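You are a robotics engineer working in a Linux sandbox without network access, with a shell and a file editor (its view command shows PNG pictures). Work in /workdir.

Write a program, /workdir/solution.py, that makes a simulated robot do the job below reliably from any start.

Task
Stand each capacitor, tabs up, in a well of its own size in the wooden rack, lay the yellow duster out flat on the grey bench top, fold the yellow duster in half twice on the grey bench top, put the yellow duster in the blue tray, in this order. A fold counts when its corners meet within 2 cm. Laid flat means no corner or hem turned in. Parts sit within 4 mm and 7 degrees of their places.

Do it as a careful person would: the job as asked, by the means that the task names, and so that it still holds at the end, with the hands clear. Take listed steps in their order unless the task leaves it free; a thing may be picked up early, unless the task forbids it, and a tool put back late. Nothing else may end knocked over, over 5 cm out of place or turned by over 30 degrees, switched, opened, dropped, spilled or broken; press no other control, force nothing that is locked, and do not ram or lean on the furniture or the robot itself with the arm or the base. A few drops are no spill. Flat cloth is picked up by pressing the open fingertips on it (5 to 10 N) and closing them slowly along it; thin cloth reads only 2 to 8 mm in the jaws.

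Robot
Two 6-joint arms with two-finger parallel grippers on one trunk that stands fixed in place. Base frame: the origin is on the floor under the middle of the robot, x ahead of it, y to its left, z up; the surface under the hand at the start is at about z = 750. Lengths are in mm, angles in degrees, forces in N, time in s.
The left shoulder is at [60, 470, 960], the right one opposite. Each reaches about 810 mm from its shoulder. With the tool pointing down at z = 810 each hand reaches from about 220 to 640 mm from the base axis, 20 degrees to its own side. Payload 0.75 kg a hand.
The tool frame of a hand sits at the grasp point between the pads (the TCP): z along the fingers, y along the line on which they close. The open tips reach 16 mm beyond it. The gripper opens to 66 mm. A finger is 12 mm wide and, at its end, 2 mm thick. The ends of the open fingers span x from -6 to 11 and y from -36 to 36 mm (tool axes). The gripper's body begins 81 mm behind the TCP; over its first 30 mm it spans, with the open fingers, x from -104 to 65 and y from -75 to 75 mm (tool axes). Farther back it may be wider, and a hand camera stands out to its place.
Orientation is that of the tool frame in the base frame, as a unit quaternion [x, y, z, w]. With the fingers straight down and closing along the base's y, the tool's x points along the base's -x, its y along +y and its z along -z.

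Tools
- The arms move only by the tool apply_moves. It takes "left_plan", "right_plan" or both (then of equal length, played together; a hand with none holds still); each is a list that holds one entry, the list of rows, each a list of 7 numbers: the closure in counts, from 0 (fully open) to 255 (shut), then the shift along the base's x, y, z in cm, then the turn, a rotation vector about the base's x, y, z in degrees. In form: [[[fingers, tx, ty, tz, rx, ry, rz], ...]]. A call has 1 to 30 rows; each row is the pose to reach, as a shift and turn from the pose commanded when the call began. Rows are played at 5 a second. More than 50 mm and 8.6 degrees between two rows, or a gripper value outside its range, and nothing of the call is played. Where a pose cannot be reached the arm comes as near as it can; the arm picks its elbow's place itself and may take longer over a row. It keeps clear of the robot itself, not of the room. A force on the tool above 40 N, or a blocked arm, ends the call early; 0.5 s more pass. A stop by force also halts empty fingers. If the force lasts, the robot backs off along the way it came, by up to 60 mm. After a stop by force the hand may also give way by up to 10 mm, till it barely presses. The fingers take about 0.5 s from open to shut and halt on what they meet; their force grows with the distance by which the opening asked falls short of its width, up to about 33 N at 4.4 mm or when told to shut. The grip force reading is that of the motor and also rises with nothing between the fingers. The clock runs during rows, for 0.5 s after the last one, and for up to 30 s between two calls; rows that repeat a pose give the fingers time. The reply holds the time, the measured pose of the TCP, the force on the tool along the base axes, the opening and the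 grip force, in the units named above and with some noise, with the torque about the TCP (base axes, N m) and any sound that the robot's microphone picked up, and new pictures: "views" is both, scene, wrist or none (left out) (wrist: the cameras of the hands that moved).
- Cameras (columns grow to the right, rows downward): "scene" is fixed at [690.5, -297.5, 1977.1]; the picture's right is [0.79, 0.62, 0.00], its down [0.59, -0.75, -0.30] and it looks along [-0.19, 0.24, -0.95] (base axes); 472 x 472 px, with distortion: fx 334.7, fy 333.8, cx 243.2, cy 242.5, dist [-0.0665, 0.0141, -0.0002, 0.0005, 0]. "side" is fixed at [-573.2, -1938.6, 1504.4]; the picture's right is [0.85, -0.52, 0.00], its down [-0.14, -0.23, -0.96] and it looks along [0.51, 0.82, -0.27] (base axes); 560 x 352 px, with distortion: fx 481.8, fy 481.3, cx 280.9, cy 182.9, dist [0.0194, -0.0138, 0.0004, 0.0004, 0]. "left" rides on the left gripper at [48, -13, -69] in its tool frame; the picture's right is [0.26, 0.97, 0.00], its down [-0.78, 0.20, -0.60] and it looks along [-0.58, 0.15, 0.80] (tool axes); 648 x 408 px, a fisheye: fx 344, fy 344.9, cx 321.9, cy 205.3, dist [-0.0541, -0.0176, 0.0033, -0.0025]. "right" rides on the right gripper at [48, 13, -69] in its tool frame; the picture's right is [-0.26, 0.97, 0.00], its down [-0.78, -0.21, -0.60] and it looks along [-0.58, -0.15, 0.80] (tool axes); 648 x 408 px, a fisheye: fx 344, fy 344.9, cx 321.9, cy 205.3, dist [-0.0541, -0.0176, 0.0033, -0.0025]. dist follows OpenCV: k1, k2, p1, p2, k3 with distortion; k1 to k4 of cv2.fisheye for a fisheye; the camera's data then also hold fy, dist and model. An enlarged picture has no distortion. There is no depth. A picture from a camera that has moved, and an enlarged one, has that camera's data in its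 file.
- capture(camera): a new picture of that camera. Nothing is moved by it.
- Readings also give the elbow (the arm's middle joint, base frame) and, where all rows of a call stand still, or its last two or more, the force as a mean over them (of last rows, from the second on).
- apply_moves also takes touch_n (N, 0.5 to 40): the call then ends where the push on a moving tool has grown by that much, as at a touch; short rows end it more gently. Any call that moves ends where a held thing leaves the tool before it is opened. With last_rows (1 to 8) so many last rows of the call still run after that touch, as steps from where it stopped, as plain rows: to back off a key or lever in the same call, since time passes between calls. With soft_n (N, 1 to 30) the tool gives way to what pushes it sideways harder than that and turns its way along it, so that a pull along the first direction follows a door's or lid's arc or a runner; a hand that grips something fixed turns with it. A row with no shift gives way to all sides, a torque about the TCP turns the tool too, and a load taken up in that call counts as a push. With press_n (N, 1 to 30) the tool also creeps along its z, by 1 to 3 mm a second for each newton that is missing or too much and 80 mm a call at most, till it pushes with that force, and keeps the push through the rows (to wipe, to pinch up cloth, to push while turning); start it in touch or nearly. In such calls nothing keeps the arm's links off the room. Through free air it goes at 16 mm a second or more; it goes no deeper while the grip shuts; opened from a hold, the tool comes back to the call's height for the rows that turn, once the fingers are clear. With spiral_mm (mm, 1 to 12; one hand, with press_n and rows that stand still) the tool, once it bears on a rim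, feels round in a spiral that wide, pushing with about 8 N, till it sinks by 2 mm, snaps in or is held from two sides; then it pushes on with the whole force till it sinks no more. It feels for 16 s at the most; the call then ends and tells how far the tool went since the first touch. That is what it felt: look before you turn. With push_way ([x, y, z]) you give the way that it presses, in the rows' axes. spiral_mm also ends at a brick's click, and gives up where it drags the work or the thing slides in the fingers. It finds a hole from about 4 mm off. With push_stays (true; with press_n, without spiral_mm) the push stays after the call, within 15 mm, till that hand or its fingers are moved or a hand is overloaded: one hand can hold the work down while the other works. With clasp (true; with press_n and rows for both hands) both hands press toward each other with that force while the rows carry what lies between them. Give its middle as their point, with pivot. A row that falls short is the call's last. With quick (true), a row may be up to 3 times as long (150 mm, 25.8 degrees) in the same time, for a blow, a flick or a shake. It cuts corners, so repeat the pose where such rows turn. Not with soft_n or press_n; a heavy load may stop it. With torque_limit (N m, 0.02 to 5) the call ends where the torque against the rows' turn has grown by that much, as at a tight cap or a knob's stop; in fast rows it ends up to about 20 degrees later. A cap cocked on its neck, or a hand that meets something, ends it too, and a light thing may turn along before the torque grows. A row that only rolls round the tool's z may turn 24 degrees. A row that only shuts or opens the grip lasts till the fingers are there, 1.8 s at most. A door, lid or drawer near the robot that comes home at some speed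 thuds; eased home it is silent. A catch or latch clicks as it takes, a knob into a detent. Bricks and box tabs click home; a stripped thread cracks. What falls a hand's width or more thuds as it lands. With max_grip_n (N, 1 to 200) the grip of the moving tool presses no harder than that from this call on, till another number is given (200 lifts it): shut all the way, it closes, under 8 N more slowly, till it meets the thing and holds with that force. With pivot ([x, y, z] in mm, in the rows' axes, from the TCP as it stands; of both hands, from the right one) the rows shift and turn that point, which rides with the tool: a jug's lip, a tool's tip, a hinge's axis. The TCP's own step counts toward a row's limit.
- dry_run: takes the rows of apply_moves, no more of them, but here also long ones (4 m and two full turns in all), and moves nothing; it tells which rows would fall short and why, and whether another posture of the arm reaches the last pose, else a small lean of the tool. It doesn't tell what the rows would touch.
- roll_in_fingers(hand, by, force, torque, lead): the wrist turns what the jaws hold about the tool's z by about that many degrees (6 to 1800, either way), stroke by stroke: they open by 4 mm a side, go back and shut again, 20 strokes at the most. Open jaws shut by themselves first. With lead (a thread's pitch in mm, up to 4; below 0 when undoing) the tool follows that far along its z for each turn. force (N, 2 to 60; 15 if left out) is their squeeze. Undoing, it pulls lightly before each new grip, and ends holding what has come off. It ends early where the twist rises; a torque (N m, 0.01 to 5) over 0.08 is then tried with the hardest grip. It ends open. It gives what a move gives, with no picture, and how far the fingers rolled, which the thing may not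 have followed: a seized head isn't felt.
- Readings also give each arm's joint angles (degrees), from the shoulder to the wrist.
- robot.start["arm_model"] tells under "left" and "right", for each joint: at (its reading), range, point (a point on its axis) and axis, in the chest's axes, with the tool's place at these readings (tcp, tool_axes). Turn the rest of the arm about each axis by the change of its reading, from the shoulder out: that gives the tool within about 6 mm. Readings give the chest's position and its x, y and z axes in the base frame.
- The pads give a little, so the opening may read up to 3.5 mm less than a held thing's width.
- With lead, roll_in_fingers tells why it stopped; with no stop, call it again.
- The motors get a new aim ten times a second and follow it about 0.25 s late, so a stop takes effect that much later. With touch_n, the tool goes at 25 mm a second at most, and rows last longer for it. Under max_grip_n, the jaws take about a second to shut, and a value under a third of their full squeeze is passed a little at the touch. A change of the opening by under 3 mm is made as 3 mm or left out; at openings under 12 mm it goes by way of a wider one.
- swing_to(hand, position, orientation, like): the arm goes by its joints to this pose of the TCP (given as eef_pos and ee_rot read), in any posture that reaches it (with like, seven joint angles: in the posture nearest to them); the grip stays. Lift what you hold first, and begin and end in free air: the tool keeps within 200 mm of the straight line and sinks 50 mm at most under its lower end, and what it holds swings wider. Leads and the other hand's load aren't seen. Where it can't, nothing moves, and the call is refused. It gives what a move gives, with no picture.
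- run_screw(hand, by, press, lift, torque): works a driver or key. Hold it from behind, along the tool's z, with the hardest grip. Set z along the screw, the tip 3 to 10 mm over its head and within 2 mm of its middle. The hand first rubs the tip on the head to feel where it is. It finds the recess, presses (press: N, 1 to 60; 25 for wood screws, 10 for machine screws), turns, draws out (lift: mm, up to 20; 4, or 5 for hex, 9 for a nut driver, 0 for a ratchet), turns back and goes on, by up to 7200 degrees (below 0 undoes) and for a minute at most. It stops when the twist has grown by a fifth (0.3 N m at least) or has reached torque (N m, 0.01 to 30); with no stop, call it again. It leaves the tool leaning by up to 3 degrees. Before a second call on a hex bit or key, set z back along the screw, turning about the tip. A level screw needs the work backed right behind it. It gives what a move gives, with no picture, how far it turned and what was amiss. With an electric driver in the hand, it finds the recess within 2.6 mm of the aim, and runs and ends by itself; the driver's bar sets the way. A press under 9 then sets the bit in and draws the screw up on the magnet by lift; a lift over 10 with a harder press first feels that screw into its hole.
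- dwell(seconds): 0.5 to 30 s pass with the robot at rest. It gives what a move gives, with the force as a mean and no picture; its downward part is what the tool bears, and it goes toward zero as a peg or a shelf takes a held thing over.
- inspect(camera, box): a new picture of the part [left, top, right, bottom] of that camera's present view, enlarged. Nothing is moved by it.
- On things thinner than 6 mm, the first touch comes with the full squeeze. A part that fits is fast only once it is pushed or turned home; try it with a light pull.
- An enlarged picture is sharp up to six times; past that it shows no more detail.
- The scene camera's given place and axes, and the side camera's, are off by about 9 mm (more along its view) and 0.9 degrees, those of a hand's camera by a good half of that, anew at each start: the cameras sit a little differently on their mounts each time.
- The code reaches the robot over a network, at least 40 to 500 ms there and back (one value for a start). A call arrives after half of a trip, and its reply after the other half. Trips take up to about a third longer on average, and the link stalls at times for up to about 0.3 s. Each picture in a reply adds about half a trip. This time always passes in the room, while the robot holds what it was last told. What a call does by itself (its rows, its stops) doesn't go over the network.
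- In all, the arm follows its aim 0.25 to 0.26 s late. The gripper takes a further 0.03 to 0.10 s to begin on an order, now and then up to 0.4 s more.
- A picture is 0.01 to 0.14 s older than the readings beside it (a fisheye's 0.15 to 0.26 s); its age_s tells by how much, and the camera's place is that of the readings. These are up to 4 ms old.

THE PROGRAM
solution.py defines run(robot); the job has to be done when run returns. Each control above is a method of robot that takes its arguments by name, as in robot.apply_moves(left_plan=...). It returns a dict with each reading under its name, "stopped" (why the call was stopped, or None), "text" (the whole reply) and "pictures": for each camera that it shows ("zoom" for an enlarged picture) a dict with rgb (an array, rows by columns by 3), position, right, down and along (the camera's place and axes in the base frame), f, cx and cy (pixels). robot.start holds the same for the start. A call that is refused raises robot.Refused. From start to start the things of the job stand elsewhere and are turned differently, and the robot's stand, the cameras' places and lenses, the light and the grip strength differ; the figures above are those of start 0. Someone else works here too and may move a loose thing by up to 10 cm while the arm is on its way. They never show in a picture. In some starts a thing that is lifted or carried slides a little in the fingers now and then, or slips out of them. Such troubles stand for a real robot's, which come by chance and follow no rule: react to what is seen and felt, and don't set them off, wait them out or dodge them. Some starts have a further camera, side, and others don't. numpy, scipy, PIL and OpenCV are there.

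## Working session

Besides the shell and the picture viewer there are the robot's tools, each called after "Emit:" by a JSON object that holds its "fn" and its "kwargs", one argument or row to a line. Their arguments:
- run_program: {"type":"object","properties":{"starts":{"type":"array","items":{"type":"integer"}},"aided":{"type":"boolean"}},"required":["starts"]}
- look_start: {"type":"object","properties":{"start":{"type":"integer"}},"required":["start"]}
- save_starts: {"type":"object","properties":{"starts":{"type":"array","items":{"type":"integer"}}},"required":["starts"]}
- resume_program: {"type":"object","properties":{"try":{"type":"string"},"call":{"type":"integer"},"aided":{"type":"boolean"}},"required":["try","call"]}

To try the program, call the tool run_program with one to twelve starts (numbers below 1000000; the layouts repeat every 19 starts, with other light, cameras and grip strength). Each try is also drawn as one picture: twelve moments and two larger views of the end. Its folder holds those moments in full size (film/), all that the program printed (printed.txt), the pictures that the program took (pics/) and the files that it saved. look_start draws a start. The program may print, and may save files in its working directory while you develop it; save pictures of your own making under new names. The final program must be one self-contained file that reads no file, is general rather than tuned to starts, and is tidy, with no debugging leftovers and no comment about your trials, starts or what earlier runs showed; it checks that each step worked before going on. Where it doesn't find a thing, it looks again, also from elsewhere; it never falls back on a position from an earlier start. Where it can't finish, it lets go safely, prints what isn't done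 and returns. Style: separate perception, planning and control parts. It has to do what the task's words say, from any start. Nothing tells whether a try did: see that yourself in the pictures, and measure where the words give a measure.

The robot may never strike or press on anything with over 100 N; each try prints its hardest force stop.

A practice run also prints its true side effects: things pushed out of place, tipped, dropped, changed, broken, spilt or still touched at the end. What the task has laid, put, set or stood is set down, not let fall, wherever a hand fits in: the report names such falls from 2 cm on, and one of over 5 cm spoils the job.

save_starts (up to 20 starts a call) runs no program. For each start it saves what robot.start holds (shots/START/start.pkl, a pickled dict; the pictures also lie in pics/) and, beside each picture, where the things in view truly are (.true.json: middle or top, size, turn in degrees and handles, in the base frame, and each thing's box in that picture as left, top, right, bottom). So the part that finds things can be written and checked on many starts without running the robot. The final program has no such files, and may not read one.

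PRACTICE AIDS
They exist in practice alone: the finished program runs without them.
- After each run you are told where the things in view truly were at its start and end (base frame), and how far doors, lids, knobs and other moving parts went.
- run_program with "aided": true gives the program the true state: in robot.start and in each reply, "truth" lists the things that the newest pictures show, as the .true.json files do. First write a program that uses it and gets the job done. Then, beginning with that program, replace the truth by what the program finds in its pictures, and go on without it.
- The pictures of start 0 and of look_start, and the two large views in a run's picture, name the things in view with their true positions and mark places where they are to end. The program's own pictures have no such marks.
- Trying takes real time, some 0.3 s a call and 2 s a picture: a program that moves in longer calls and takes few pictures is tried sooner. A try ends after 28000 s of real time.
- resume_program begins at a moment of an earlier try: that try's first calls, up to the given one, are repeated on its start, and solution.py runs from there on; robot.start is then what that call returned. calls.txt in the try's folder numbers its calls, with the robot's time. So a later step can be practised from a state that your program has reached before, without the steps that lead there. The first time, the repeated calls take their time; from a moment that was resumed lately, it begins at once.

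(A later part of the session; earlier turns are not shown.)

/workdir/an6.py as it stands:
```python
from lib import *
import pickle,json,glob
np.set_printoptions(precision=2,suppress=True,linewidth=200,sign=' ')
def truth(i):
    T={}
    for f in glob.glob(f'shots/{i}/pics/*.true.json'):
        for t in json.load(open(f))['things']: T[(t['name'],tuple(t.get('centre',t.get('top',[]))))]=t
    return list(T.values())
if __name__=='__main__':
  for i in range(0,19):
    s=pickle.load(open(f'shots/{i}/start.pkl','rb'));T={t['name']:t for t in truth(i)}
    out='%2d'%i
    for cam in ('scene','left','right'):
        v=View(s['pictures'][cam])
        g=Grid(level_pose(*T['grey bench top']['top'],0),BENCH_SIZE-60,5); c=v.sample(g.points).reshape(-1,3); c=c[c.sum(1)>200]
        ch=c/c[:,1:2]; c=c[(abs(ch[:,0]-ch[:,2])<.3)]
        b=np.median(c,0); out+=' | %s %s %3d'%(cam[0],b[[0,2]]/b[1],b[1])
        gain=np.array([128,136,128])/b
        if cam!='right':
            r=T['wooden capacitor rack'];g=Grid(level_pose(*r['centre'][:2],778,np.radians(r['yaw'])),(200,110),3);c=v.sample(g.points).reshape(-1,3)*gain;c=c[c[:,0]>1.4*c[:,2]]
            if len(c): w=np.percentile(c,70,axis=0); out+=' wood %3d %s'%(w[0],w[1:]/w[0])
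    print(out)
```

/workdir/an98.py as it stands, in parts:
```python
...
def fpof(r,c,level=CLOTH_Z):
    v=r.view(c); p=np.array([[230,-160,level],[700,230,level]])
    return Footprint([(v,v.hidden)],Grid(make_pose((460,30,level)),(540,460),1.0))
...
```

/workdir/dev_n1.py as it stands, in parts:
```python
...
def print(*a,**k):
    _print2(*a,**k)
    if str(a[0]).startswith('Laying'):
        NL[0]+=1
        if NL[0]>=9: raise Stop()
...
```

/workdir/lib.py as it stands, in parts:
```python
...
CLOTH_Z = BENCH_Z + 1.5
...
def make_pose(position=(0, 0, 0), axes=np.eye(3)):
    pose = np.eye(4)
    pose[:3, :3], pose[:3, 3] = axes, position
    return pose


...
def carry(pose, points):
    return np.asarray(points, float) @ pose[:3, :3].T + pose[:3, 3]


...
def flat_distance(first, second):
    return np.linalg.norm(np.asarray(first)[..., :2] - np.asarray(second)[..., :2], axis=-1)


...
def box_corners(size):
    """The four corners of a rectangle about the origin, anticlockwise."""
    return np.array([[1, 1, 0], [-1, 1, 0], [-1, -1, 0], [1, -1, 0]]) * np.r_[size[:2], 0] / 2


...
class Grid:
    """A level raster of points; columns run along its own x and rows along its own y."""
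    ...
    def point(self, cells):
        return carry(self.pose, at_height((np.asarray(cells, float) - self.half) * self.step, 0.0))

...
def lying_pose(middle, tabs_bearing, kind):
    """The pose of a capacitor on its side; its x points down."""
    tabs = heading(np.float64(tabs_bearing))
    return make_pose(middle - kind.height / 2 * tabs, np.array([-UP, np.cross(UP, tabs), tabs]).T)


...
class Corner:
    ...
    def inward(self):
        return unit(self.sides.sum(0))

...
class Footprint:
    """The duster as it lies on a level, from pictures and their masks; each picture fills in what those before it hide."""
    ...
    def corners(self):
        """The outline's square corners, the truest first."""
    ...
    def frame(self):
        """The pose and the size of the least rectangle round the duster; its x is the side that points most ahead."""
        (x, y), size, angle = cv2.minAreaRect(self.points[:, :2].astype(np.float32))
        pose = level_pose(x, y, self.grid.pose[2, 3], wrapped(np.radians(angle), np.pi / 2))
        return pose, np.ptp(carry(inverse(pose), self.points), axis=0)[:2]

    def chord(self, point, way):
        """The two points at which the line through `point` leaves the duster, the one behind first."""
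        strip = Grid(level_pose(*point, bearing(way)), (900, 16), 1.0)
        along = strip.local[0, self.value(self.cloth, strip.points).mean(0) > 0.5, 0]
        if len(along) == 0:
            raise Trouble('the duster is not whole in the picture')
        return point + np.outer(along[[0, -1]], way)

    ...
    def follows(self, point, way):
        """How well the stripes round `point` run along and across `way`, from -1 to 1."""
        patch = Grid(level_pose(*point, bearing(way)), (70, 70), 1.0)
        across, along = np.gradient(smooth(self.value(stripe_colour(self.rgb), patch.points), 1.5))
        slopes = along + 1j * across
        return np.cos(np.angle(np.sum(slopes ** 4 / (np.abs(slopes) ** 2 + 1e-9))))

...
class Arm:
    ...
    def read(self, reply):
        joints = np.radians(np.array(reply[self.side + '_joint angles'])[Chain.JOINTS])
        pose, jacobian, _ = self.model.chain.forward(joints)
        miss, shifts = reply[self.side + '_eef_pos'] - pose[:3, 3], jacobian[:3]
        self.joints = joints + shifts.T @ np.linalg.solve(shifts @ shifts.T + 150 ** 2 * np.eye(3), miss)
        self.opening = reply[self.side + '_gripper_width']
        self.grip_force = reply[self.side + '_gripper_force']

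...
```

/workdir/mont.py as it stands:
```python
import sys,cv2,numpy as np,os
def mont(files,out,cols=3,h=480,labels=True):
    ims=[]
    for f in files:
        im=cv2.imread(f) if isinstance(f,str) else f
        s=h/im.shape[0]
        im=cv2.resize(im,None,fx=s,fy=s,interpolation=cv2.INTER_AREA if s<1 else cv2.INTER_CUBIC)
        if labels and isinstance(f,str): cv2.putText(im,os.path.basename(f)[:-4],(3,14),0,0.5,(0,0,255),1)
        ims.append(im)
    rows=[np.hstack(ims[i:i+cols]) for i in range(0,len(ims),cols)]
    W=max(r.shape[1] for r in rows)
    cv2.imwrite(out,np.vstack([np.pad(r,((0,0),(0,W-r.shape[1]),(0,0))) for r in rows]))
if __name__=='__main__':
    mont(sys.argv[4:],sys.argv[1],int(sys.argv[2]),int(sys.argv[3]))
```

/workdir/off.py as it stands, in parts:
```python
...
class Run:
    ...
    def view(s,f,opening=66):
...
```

View /workdir/v/a.png

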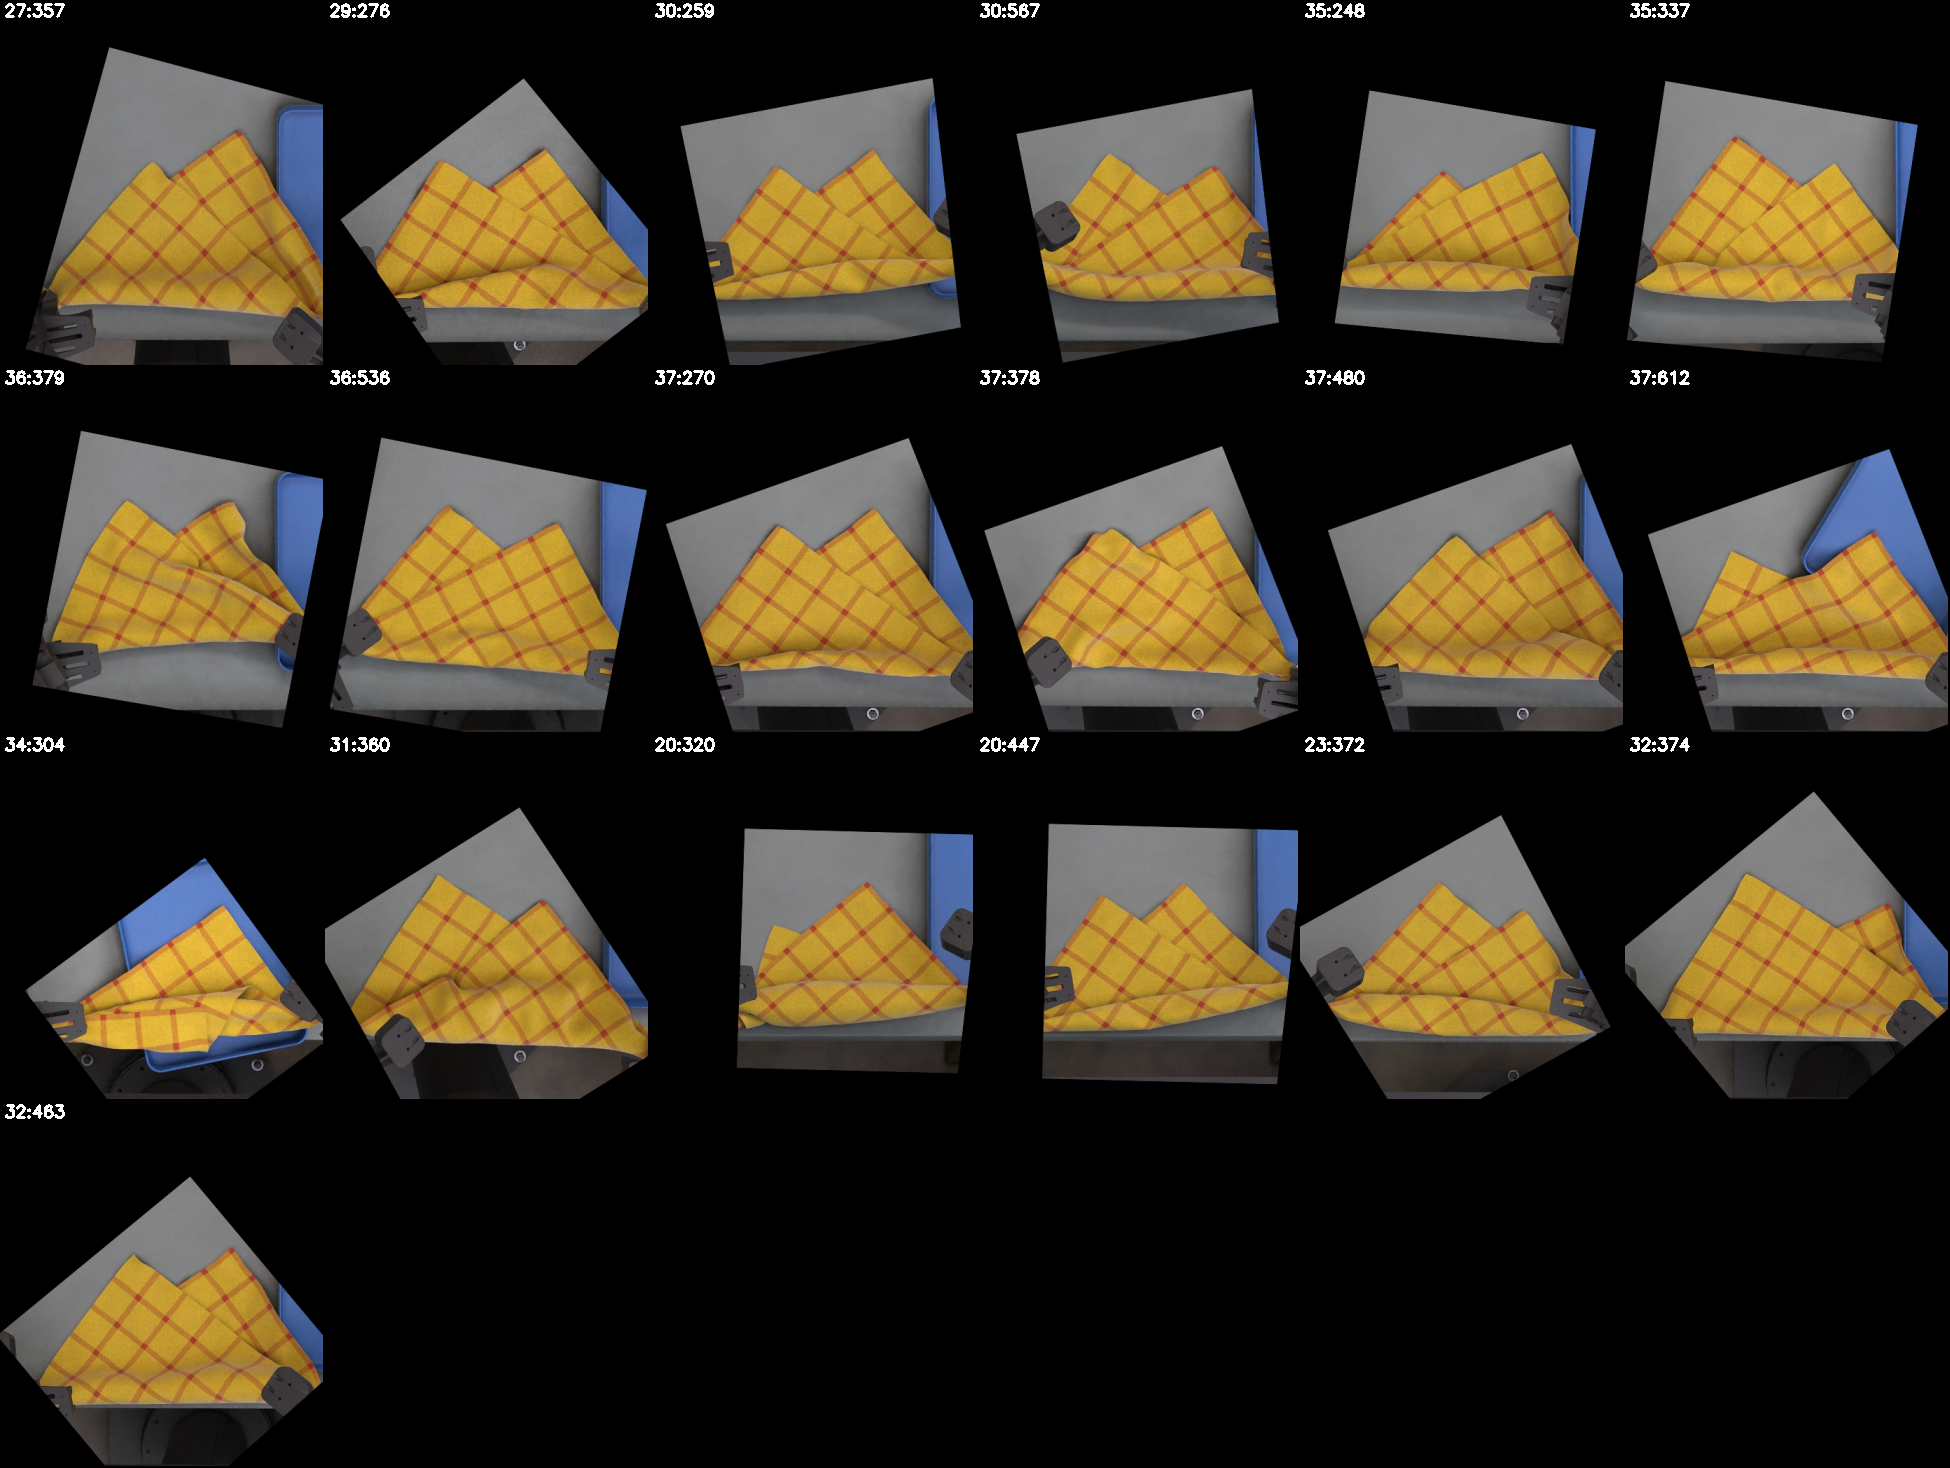

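```bash
cd /workdir; cat > an100.py <<'E'
from off import *
import re
from an98 import fpof
for run in ('121','118'):
  for d in sorted(glob.glob(f'runs/{run}_start*')):
    if not os.path.exists(d+'/racked.pkl'): continue
    r=Run(d[5:]); L=open(d+'/log.txt').read().split('\n'); prev=None
    for i,l in enumerate(L):
        if 'look_at_duster' in l: prev=l
        if ('lies_halved call' in l or 'lies_quartered call' in l):
            c=int(prev.split()[2]); T=np.array(eval(re.search(r'truth (\[\[.*\]\])',prev).group(1)),float)
            half='halved' in l; tray=T[:,1].max()<-100
            fp=fpof(r,c) if not tray else (lambda v:Footprint([(v,v.hidden)],Grid(make_pose((430,-250,762)),(400,330),1.0)))(r.view(c))
            pose,size=fp.frame(); D=np.linalg.norm(T[:,None,:2]-T[None,:,:2],axis=-1)
            ch=[flat_distance(*fp.chord(pose[:3,3]+s*(size[1]/2-25)*pose[:3,1],pose[:3,0])) for s in (1,-1)]
            cw=[flat_distance(*fp.chord(pose[:3,3]+s*(size[0]/2-25)*pose[:3,0],pose[:3,1])) for s in (1,-1)]
            gap=cKDTree(np.vstack(fp.outlines)).query(carry(pose,box_corners(size)))[0]
            print(d[5:],c,'half' if half else 'tray' if tray else 'quar',l.split()[-1],size.round(),'fill %.3f'%(fp.area/size.prod()),'len',ch,'wid',cw,'gap',gap.round(),'TRUE',np.sort(D,1)[:,1].max().round() if half else D.max().round())
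E
python3 an100.py | sed 's/np.float64//g' | sort -k3,3 -s
cat > an101.py <<'E'
from off import *
import re
from an98 import fpof
for s in (27,29,30,35,36,37,31,20,23,32):
    r=Run(f'121_start{s}'); L=open(r.dir+'/log.txt').read().split('\n')
    for i,l in enumerate(L):
        if 'apex_touch' in l and 'hold_level' in L[i-2]:
            c=int(L[i-1].split()[2]); v=r.view(c-2 if r.view(c).side!='scene' else c); fp=Footprint([(v,v.hidden)],Grid(make_pose((460,30,CLOTH_Z)),(540,460),1.0)); o=[]
            for k in sorted(fp.corners(),key=lambda k:-k.point[1]):
                if k.point[0]>400 and k.inward[0]<-0.5:
                    o.append((k,))
            txt=''
            for (k,) in o:
                f=[]
                for side in (0,1):
                    short,long=k.sides[side],k.sides[1-side]; f.append(('toL' if short[1]>0 else 'toR',round(fp.follows(k.point+55*short+150*long,long),2)))
                txt+=f' | {k.point[:2].round()} {k.likeness:.2f} '+' '.join(f'{a}:{b}' for a,b in sorted(f))
            print(s,c-2,txt,'->',l.split()[5:8])
E
python3 an101.py
```

```text
121_start20 502 half True [ 203.  301.] fill 0.988 len [(199.99999999999997), (198.99999999999997)] wid [(297.0), (300.0)] gap [ 3.  5.  5.  2.] TRUE 10.0
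121_start23 430 half False [ 199.  308.] fill 0.947 len [(182.0), (197.99999999999997)] wid [(300.0), (308.00000000000006)] gap [ 13.  16.   4.   3.] TRUE 22.0
121_start27 412 half True [ 200.  304.] fill 0.971 len [(198.99999999999997), (192.99999999999997)] wid [(296.0), (302.99999999999994)] gap [ 7.  8.  8.  8.] TRUE 13.0
121_start29 331 half True [ 200.  301.] fill 0.978 len [(194.0), (199.00000000000003)] wid [(298.0), (300.0)] gap [ 6.  7.  2.  4.] TRUE 5.0
121_start30 314 half False [ 201.  309.] fill 0.973 len [(199.99999999999997), (196.0)] wid [(297.0), (307.00000000000006)] gap [  6.   9.   6.  11.] TRUE 12.0
121_start31 415 half True [ 200.  304.] fill 0.972 len [(188.0), (198.0)] wid [(299.0), (303.0)] gap [ 12.  11.   3.   2.] TRUE 8.0
121_start32 518 half True [ 200.  300.] fill 0.977 len [(197.0), (195.0)] wid [(296.0), (295.0)] gap [ 2.  3.  7.  5.] TRUE 6.0
121_start35 423 half True [ 200.  303.] fill 0.980 len [(197.00000000000003), (195.0)] wid [(295.00000000000006), (300.0)] gap [ 4.  8.  8.  5.] TRUE 9.0
121_start35 456 half True [ 200.  302.] fill 0.987 len [(199.99999999999997), (195.00000000000003)] wid [(298.0), (299.0)] gap [ 2.  5.  6.  3.] TRUE 7.0
118_start0 355 half True [ 201.  301.] fill 0.982 len [(197.00000000000003), (197.00000000000003)] wid [(297.0), (300.0)] gap [ 4.  7.  5.  4.] TRUE 8.0
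118_start0 531 half True [ 198.  303.] fill 0.975 len [(192.99999999999994), (193.99999999999997)] wid [(299.0), (297.99999999999994)] gap [ 5.  9.  6.  5.] TRUE 7.0
118_start17 554 half True [ 199.  299.] fill 0.978 len [(197.0), (195.0)] wid [(296.0), (297.0)] gap [  3.  11.   3.   4.] TRUE 16.0
118_start2 581 half False [ 197.  322.] fill 0.943 len [(188.00000000000003), (178.0)] wid [(301.0), (321.00000000000006)] gap [ 14.  11.  15.  17.] TRUE 28.0
118_start7 670 half True [ 201.  298.] fill 0.977 len [(198.00000000000003), (194.00000000000003)] wid [(296.0), (297.0)] gap [ 3.  3.  3.  6.] TRUE 8.0
118_start8 396 half False [ 197.  309.] fill 0.966 len [(193.99999999999997), (186.00000000000003)] wid [(294.0), (307.0)] gap [ 12.   5.   6.  13.] TRUE 14.0
118_start8 1082 half False [ 204.  306.] fill 0.961 len [(198.00000000000006), (194.00000000000003)] wid [(299.0), (302.0)] gap [  3.  13.   7.  10.] TRUE 20.0
118_start9 558 half True [ 200.  302.] fill 0.974 len [(191.99999999999997), (199.0)] wid [(296.0), (300.0)] gap [ 5.  8.  2.  2.] TRUE 9.0
121_start20 532 quar True [ 206.  152.] fill 0.963 len [(201.99999999999997), (200.0)] wid [(149.0), (150.0)] gap [ 5.  7.  6.  3.] TRUE 11.0
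121_start27 444 quar True [ 204.  148.] fill 0.959 len [(195.0), (200.0)] wid [(143.0), (143.0)] gap [ 7.  9.  0.  5.] TRUE 41.0
121_start29 361 quar True [ 203.  156.] fill 0.969 len [(201.00000000000003), (196.99999999999997)] wid [(148.0), (152.0)] gap [ 8.  7.  0.  6.] TRUE 17.0
121_start31 445 quar True [ 201.  161.] fill 0.947 len [(198.99999999999997), (195.99999999999997)] wid [(148.0), (157.0)] gap [ 12.   8.   1.   9.] TRUE 17.0
121_start32 558 quar True [ 203.  153.] fill 0.966 len [(201.00000000000006), (200.00000000000003)] wid [(146.0), (151.0)] gap [ 8.  7.  2.  7.] TRUE 12.0
121_start35 486 quar True [ 204.  152.] fill 0.960 len [(201.0), (197.0)] wid [(144.0), (147.00000000000003)] gap [ 7.  6.  3.  6.] TRUE 15.0
118_start0 394 quar False [ 205.  168.] fill 0.907 len [(188.99999999999997), (196.99999999999997)] wid [(150.0), (165.99999999999997)] gap [ 18.  20.   2.  10.] TRUE 34.0
118_start0 560 quar True [ 203.  149.] fill 0.970 len [(202.99999999999997), (197.0)] wid [(144.99999999999997), (145.99999999999997)] gap [ 5.  8.  1.  6.] TRUE 20.0
118_start17 583 quar True [ 203.  151.] fill 0.976 len [(202.00000000000003), (200.00000000000003)] wid [(146.0), (147.00000000000003)] gap [ 4.  7.  1.  7.] TRUE 15.0
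118_start7 709 quar False [ 216.  174.] fill 0.774 len [(178.99999999999997), (186.99999999999997)] wid [(120.00000000000001), (146.0)] gap [ 29.  28.   1.  37.] TRUE 180.0
118_start9 589 quar True [ 203.  154.] fill 0.975 len [(201.99999999999997), (200.0)] wid [(145.99999999999997), (152.0)] gap [  8.  10.   2.   3.] TRUE 23.0
121_start20 550 tray True [ 202.  151.] fill 0.975 len [(201.0), (196.0)] wid [(148.0), (150.0)] gap [ 4.  6.  6.  5.] TRUE 10.0
121_start27 462 tray True [ 198.  154.] fill 0.968 len [(197.0), (194.0)] wid [(148.0), (152.0)] gap [ 7.  8.  5.  6.] TRUE 13.0
121_start29 379 tray True [ 200.  154.] fill 0.969 len [(200.0), (192.0)] wid [(148.0), (151.0)] gap [ 4.  4.  5.  6.] TRUE 11.0
121_start31 463 tray True [ 198.  153.] fill 0.977 len [(195.99999999999997), (192.00000000000003)] wid [(147.0), (151.0)] gap [ 4.  4.  6.  5.] TRUE 8.0
121_start32 576 tray True [ 215.  161.] fill 0.878 len [(196.0), (191.0)] wid [(147.0), (160.0)] gap [ 14.  20.  19.  13.] TRUE 45.0
121_start35 504 tray True [ 199.  151.] fill 0.978 len [(198.0), (193.0)] wid [(146.0), (150.0)] gap [ 2.  2.  5.  5.] TRUE 7.0
118_start0 578 tray True [ 200.  148.] fill 0.981 len [(198.99999999999997), (194.0)] wid [(146.0), (147.0)] gap [ 2.  5.  2.  5.] TRUE 11.0
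118_start17 601 tray True [ 200.  150.] fill 0.975 len [(198.99999999999997), (195.99999999999997)] wid [(147.0), (147.0)] gap [ 3.  5.  1.  7.] TRUE 11.0
118_start9 607 tray True [ 199.  155.] fill 0.973 len [(198.00000000000003), (193.00000000000003)] wid [(147.99999999999997), (151.99999999999997)] gap [ 6.  4.  5.  5.] TRUE 10.0
27 286  | [ 485.  119.] 0.95 toL:-0.3700000047683716 toR:0.2800000011920929 | [480. -70.] 0.94 toL:0.8799999952316284 toR:0.9800000190734863 -> ['left', '[446,', '-75]']
27 318  | [495. -51.] 0.95 toL:0.949999988079071 toR:0.9900000095367432 -> ['left', '[461,', '-60]']
27 357  | [ 462.   42.] 0.77 toL:0.8999999761581421 toR:1.0 | [505. -83.] 0.91 toL:0.949999988079071 toR:0.5299999713897705 -> ['right', '[430,', '55]']
29 237  | [ 432.  105.] 0.03 toL:0.5699999928474426 toR:-0.019999999552965164 | [489. -32.] 0.95 toL:1.0 toR:0.9900000095367432 -> ['left', '[456,', '-41]']
29 276  | [ 463.   96.] 0.93 toL:0.9900000095367432 toR:1.0 | [477. -54.] 0.94 toL:0.9300000071525574 toR:-0.029999999329447746 -> ['right', '[429,', '103]']
30 227  | [ 476.   83.] 0.67 toL:0.7699999809265137 toR:0.7400000095367432 | [501. -36.] 0.95 toL:1.0 toR:0.9900000095367432 -> ['left', '[468,', '-45]']
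30 259  | [ 454.   80.] 0.95 toL:0.9599999785423279 toR:0.9900000095367432 | [477. -58.] 0.95 toL:0.4399999976158142 toR:0.47999998927116394 -> ['right', '[421,', '89]']
30 360  | [ 507.  106.] 0.41 toL:0.949999988079071 toR:0.7699999809265137 | [518. -64.] 0.93 toL:0.7599999904632568 toR:-0.7300000190734863 -> ['right', '[473,', '113]']
30 394  -> ['None']
30 415  -> ['None']
30 436  -> ['None']
30 457  -> ['None']
30 521  | [ 479.  103.] 0.50 toL:0.25999999046325684 toR:0.2800000011920929 -> ['right', '[444,', '105]']
30 567  | [ 471.   70.] 0.86 toL:-0.0 toR:0.7300000190734863 | [455. -83.] 0.95 toL:0.9800000190734863 toR:0.9900000095367432 -> ['left', '[421,', '-91]']
35 216  | [ 439.  138.] 0.96 toL:0.9800000190734863 toR:1.0 | [446.  -8.] 0.92 toL:0.6399999856948853 toR:0.20000000298023224 -> ['right', '[417,', '12]']
35 248  | [ 448.   55.] 0.51 toL:0.5299999713897705 toR:0.6499999761581421 | [472. -86.] 0.88 toL:0.9200000166893005 toR:0.9300000071525574 -> ['left', '[438,', '-92]']
35 305  | [ 445.  123.] 0.95 toL:1.0 toR:1.0 | [467. -15.] 0.94 toL:0.8100000023841858 toR:0.44999998807907104 -> ['right', '[411,', '130]']
35 337  | [ 496.  104.] 0.93 toL:0.4399999976158142 toR:0.9900000095367432 | [457. -38.] 0.93 toL:0.9700000286102295 toR:1.0 -> ['left', '[424,', '-48]']
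36 261  | [ 474.   80.] 0.70 toL:0.6600000262260437 toR:0.7900000214576721 | [495. -40.] 0.95 toL:0.9800000190734863 toR:1.0 -> ['left', '[462,', '-48]']
36 300  | [485. -46.] 0.95 toL:0.8500000238418579 toR:-0.3499999940395355 -> ['left', '[452,', '-55]']
36 338  | [ 427.  110.] 0.14 toL:0.10000000149011612 toR:-0.10999999940395355 | [467. -17.] 0.94 toL:0.9599999785423279 toR:1.0 -> ['left', '[434,', '-25]']
36 379  | [ 501.   79.] 0.95 toL:0.6399999856948853 toR:0.41999998688697815 | [500. -70.] 0.51 toL:-0.17000000178813934 toR:-0.8100000023841858 -> ['right', '[469,', '89]']
36 438  | [ 502.  106.] 0.93 toL:0.8299999833106995 toR:0.9900000095367432 | [459. -62.] 0.71 toL:0.10999999940395355 toR:-0.25 -> ['right', '[469,', '113]']
36 475  | [ 516.  115.] 0.91 toL:0.800000011920929 toR:0.8799999952316284 | [475. -66.] 0.84 toL:0.6299999952316284 toR:-0.75 -> ['right', '[482,', '120]']
36 536  | [ 492.   87.] 0.94 toL:-0.1899999976158142 toR:0.6800000071525574 | [468. -71.] 0.93 toL:1.0 toR:1.0 -> ['left', '[434,', '-76]']
36 616  | [ 463.  157.] 0.96 toL:-0.1899999976158142 toR:1.0 | [435. -15.] 0.39 toL:0.550000011920929 toR:0.9100000262260437 -> ['None']
36 637  | [ 440.  137.] 0.93 toL:-0.4399999976158142 toR:-0.7900000214576721 | [416. -30.] 0.50 toL:0.4000000059604645 toR:0.8899999856948853 -> ['right', '[385,', '-16]']
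37 231  | [ 438.   91.] 0.16 toL:0.6700000166893005 toR:0.7300000190734863 | [486. -48.] 0.95 toL:0.9800000190734863 toR:0.9800000190734863 -> ['left', '[453,', '-55]']
37 270  | [ 465.   78.] 0.90 toL:0.9800000190734863 toR:0.9800000190734863 | [489. -60.] 0.94 toL:0.8799999952316284 toR:0.4099999964237213 -> ['right', '[432,', '88]']
37 346  | [ 466.  114.] 0.95 toL:0.6600000262260437 toR:0.9399999976158142 | [437.  -1.] 0.91 toL:1.0 toR:1.0 -> ['right', '[405,', '14]']
37 378  | [491. -75.] 0.95 toL:0.33000001311302185 toR:0.07999999821186066 -> ['left', '[456,', '-79]']
37 448  | [495. -68.] 0.95 toL:0.2199999988079071 toR:0.7900000214576721 -> ['left', '[461,', '-75]']
37 480  | [ 452.   38.] 0.93 toL:0.9900000095367432 toR:1.0 | [484. -97.] 0.90 toL:0.949999988079071 toR:0.7099999785423279 -> ['right', '[420,', '52]']
37 552  | [517. -40.] 0.74 toL:0.8299999833106995 toR:0.9700000286102295 -> ['left', '[485,', '-52]']
37 591  -> ['None']
37 612  | [ 427.  108.] 0.88 toL:-0.8899999856948853 toR:-0.9200000166893005 | [455. -96.] 0.84 toL:0.9599999785423279 toR:0.9700000286102295 -> ['right', '[393,', '110]']
31 266  | [ 469.   77.] 0.74 toL:0.7200000286102295 toR:0.75 | [491. -46.] 0.94 toL:0.9900000095367432 toR:0.9800000190734863 -> ['left', '[458,', '-54]']
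31 326  | [ 478.   69.] 0.94 toL:1.0 toR:0.9700000286102295 | [462. -79.] 0.93 toL:0.5600000023841858 toR:0.1599999964237213 -> ['right', '[445,', '81]']
31 360  | [ 489.   99.] 0.94 toL:0.5400000214576721 toR:0.7799999713897705 | [455. -51.] 0.94 toL:1.0 toR:0.9900000095367432 -> ['left', '[422,', '-61]']
20 248  | [ 490.   94.] 0.75 toL:0.8500000238418579 toR:0.7300000190734863 | [521. -24.] 0.95 toL:1.0 toR:0.9900000095367432 -> ['left', '[488,', '-34]']
20 281  | [519. -68.] 0.95 toL:0.49000000953674316 toR:0.8199999928474426 -> ['left', '[485,', '-74]']
20 320  | [ 418.   84.] 0.30 toL:-0.6899999976158142 toR:-0.18000000715255737 | [479. -50.] 0.92 toL:0.9700000286102295 toR:0.9700000286102295 -> ['right', '[449,', '-32]']
20 377  | [ 462.   76.] 0.35 toL:-0.33000001311302185 toR:-0.14000000059604645 | [536. -90.] 0.93 toL:0.800000011920929 toR:0.8600000143051147 -> ['left', '[502,', '-94]']
20 415  | [ 476.   72.] 0.72 toL:-0.07000000029802322 toR:0.4300000071525574 | [526. -82.] 0.94 toL:0.6600000262260437 toR:0.9700000286102295 -> ['left', '[492,', '-89]']
20 447  | [ 461.   79.] 0.96 toL:1.0 toR:1.0 | [479. -38.] 0.91 toL:0.7400000095367432 toR:0.8199999928474426 -> ['right', '[427,', '87]']
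23 340  | [ 516.   93.] 0.93 toL:0.9399999976158142 toR:0.8700000047683716 | [ 479. -102.] 0.94 toL:-0.8100000023841858 toR:-0.44999998807907104 -> ['right', '[482,', '99]']
23 372  | [ 481.   62.] 0.92 toL:0.8100000023841858 toR:0.8399999737739563 | [442. -59.] 0.85 toL:0.6899999976158142 toR:0.8799999952316284 -> ['left', '[408,', '-67]']
23 456  | [508. -81.] 0.50 toL:-0.6299999952316284 toR:0.6800000071525574 -> ['left', '[473,', '-79]']
23 490  | [ 478.  100.] 0.51 toL:0.12999999523162842 toR:-0.07999999821186066 | [500. -72.] 0.50 toL:0.2800000011920929 toR:0.4000000059604645 -> ['left', '[465,', '-68]']
23 535  | [ 489.   93.] 0.77 toL:0.3400000035762787 toR:0.5199999809265137 | [497. -69.] 0.46 toL:0.6200000047683716 toR:0.5699999928474426 -> ['left', '[463,', '-68]']
23 569  | [ 483.   98.] 0.82 toL:0.2800000011920929 toR:0.5 | [494. -64.] 0.47 toL:0.5799999833106995 toR:0.5899999737739563 -> ['left', '[459,', '-63]']
32 268  | [ 439.  113.] 0.91 toL:0.7099999785423279 toR:0.6399999856948853 | [507. -80.] 0.96 toL:0.12999999523162842 toR:-0.9800000190734863 -> ['right', '[404,', '116]']
32 335  | [ 463.  122.] 0.95 toL:0.8600000143051147 toR:0.8799999952316284 | [450.  -3.] 0.87 toL:0.7400000095367432 toR:0.9200000166893005 -> ['left', '[417,', '-14]']
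32 374  | [ 493.   88.] 0.89 toL:0.9700000286102295 toR:0.8600000143051147 | [ 449. -116.] 0.81 toL:-0.3400000035762787 toR:-0.3700000047683716 -> ['right', '[458,', '91]']
32 431  | [ 478.   96.] 0.87 toL:-0.07000000029802322 toR:0.7300000190734863 | [495. -65.] 0.85 toL:0.8399999737739563 toR:0.8700000047683716 -> ['left', '[461,', '-70]']
32 463  | [ 470.   72.] 0.88 toL:0.8899999856948853 toR:0.9900000095367432 | [482. -71.] 0.84 toL:0.8600000143051147 toR:0.7900000214576721 -> ['right', '[437,', '83]']
```

```bash
cd /workdir; wc -l src/*.py; cat ed.py; cat build.py
```

```text
    62 src/a_head.py
   291 src/b_geometry.py
   310 src/c_perception.py
   262 src/d_capacitors.py
   257 src/e_duster.py
    92 src/f_calibration.py
   371 src/g_planning.py
   401 src/gb_duster_plans.py
   287 src/h_control.py
   116 src/j_survey.py
   220 src/k_racking.py
   346 src/l_spreading.py
   132 src/m_folding.py
    28 src/z_run.py
  3175 total
def sub(path, old, new):
    s=open(path).read(); assert s.count(old)==1, (path, old, s.count(old)); open(path,'w').write(s.replace(old,new))
def between(path,a,b,new):
    s=open(path).read(); i=s.index(a); j=s.index(b,i) if b else len(s); open(path,'w').write(s[:i]+new+s[j:])
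import glob,sys
s=''.join(open(f).read() for f in sorted(glob.glob('/workdir/src/*.py')))
open('/workdir/lib.py','w').write(s)
if len(sys.argv)>1:
    if sys.argv[1]=='lib': sys.exit()
    s+='\n'+open('/workdir/dev_common.py').read()+''.join('\n'+open(f).read() for f in sys.argv[1:])
open('/workdir/solution.py','w').write(s.rstrip()+'\n')
```

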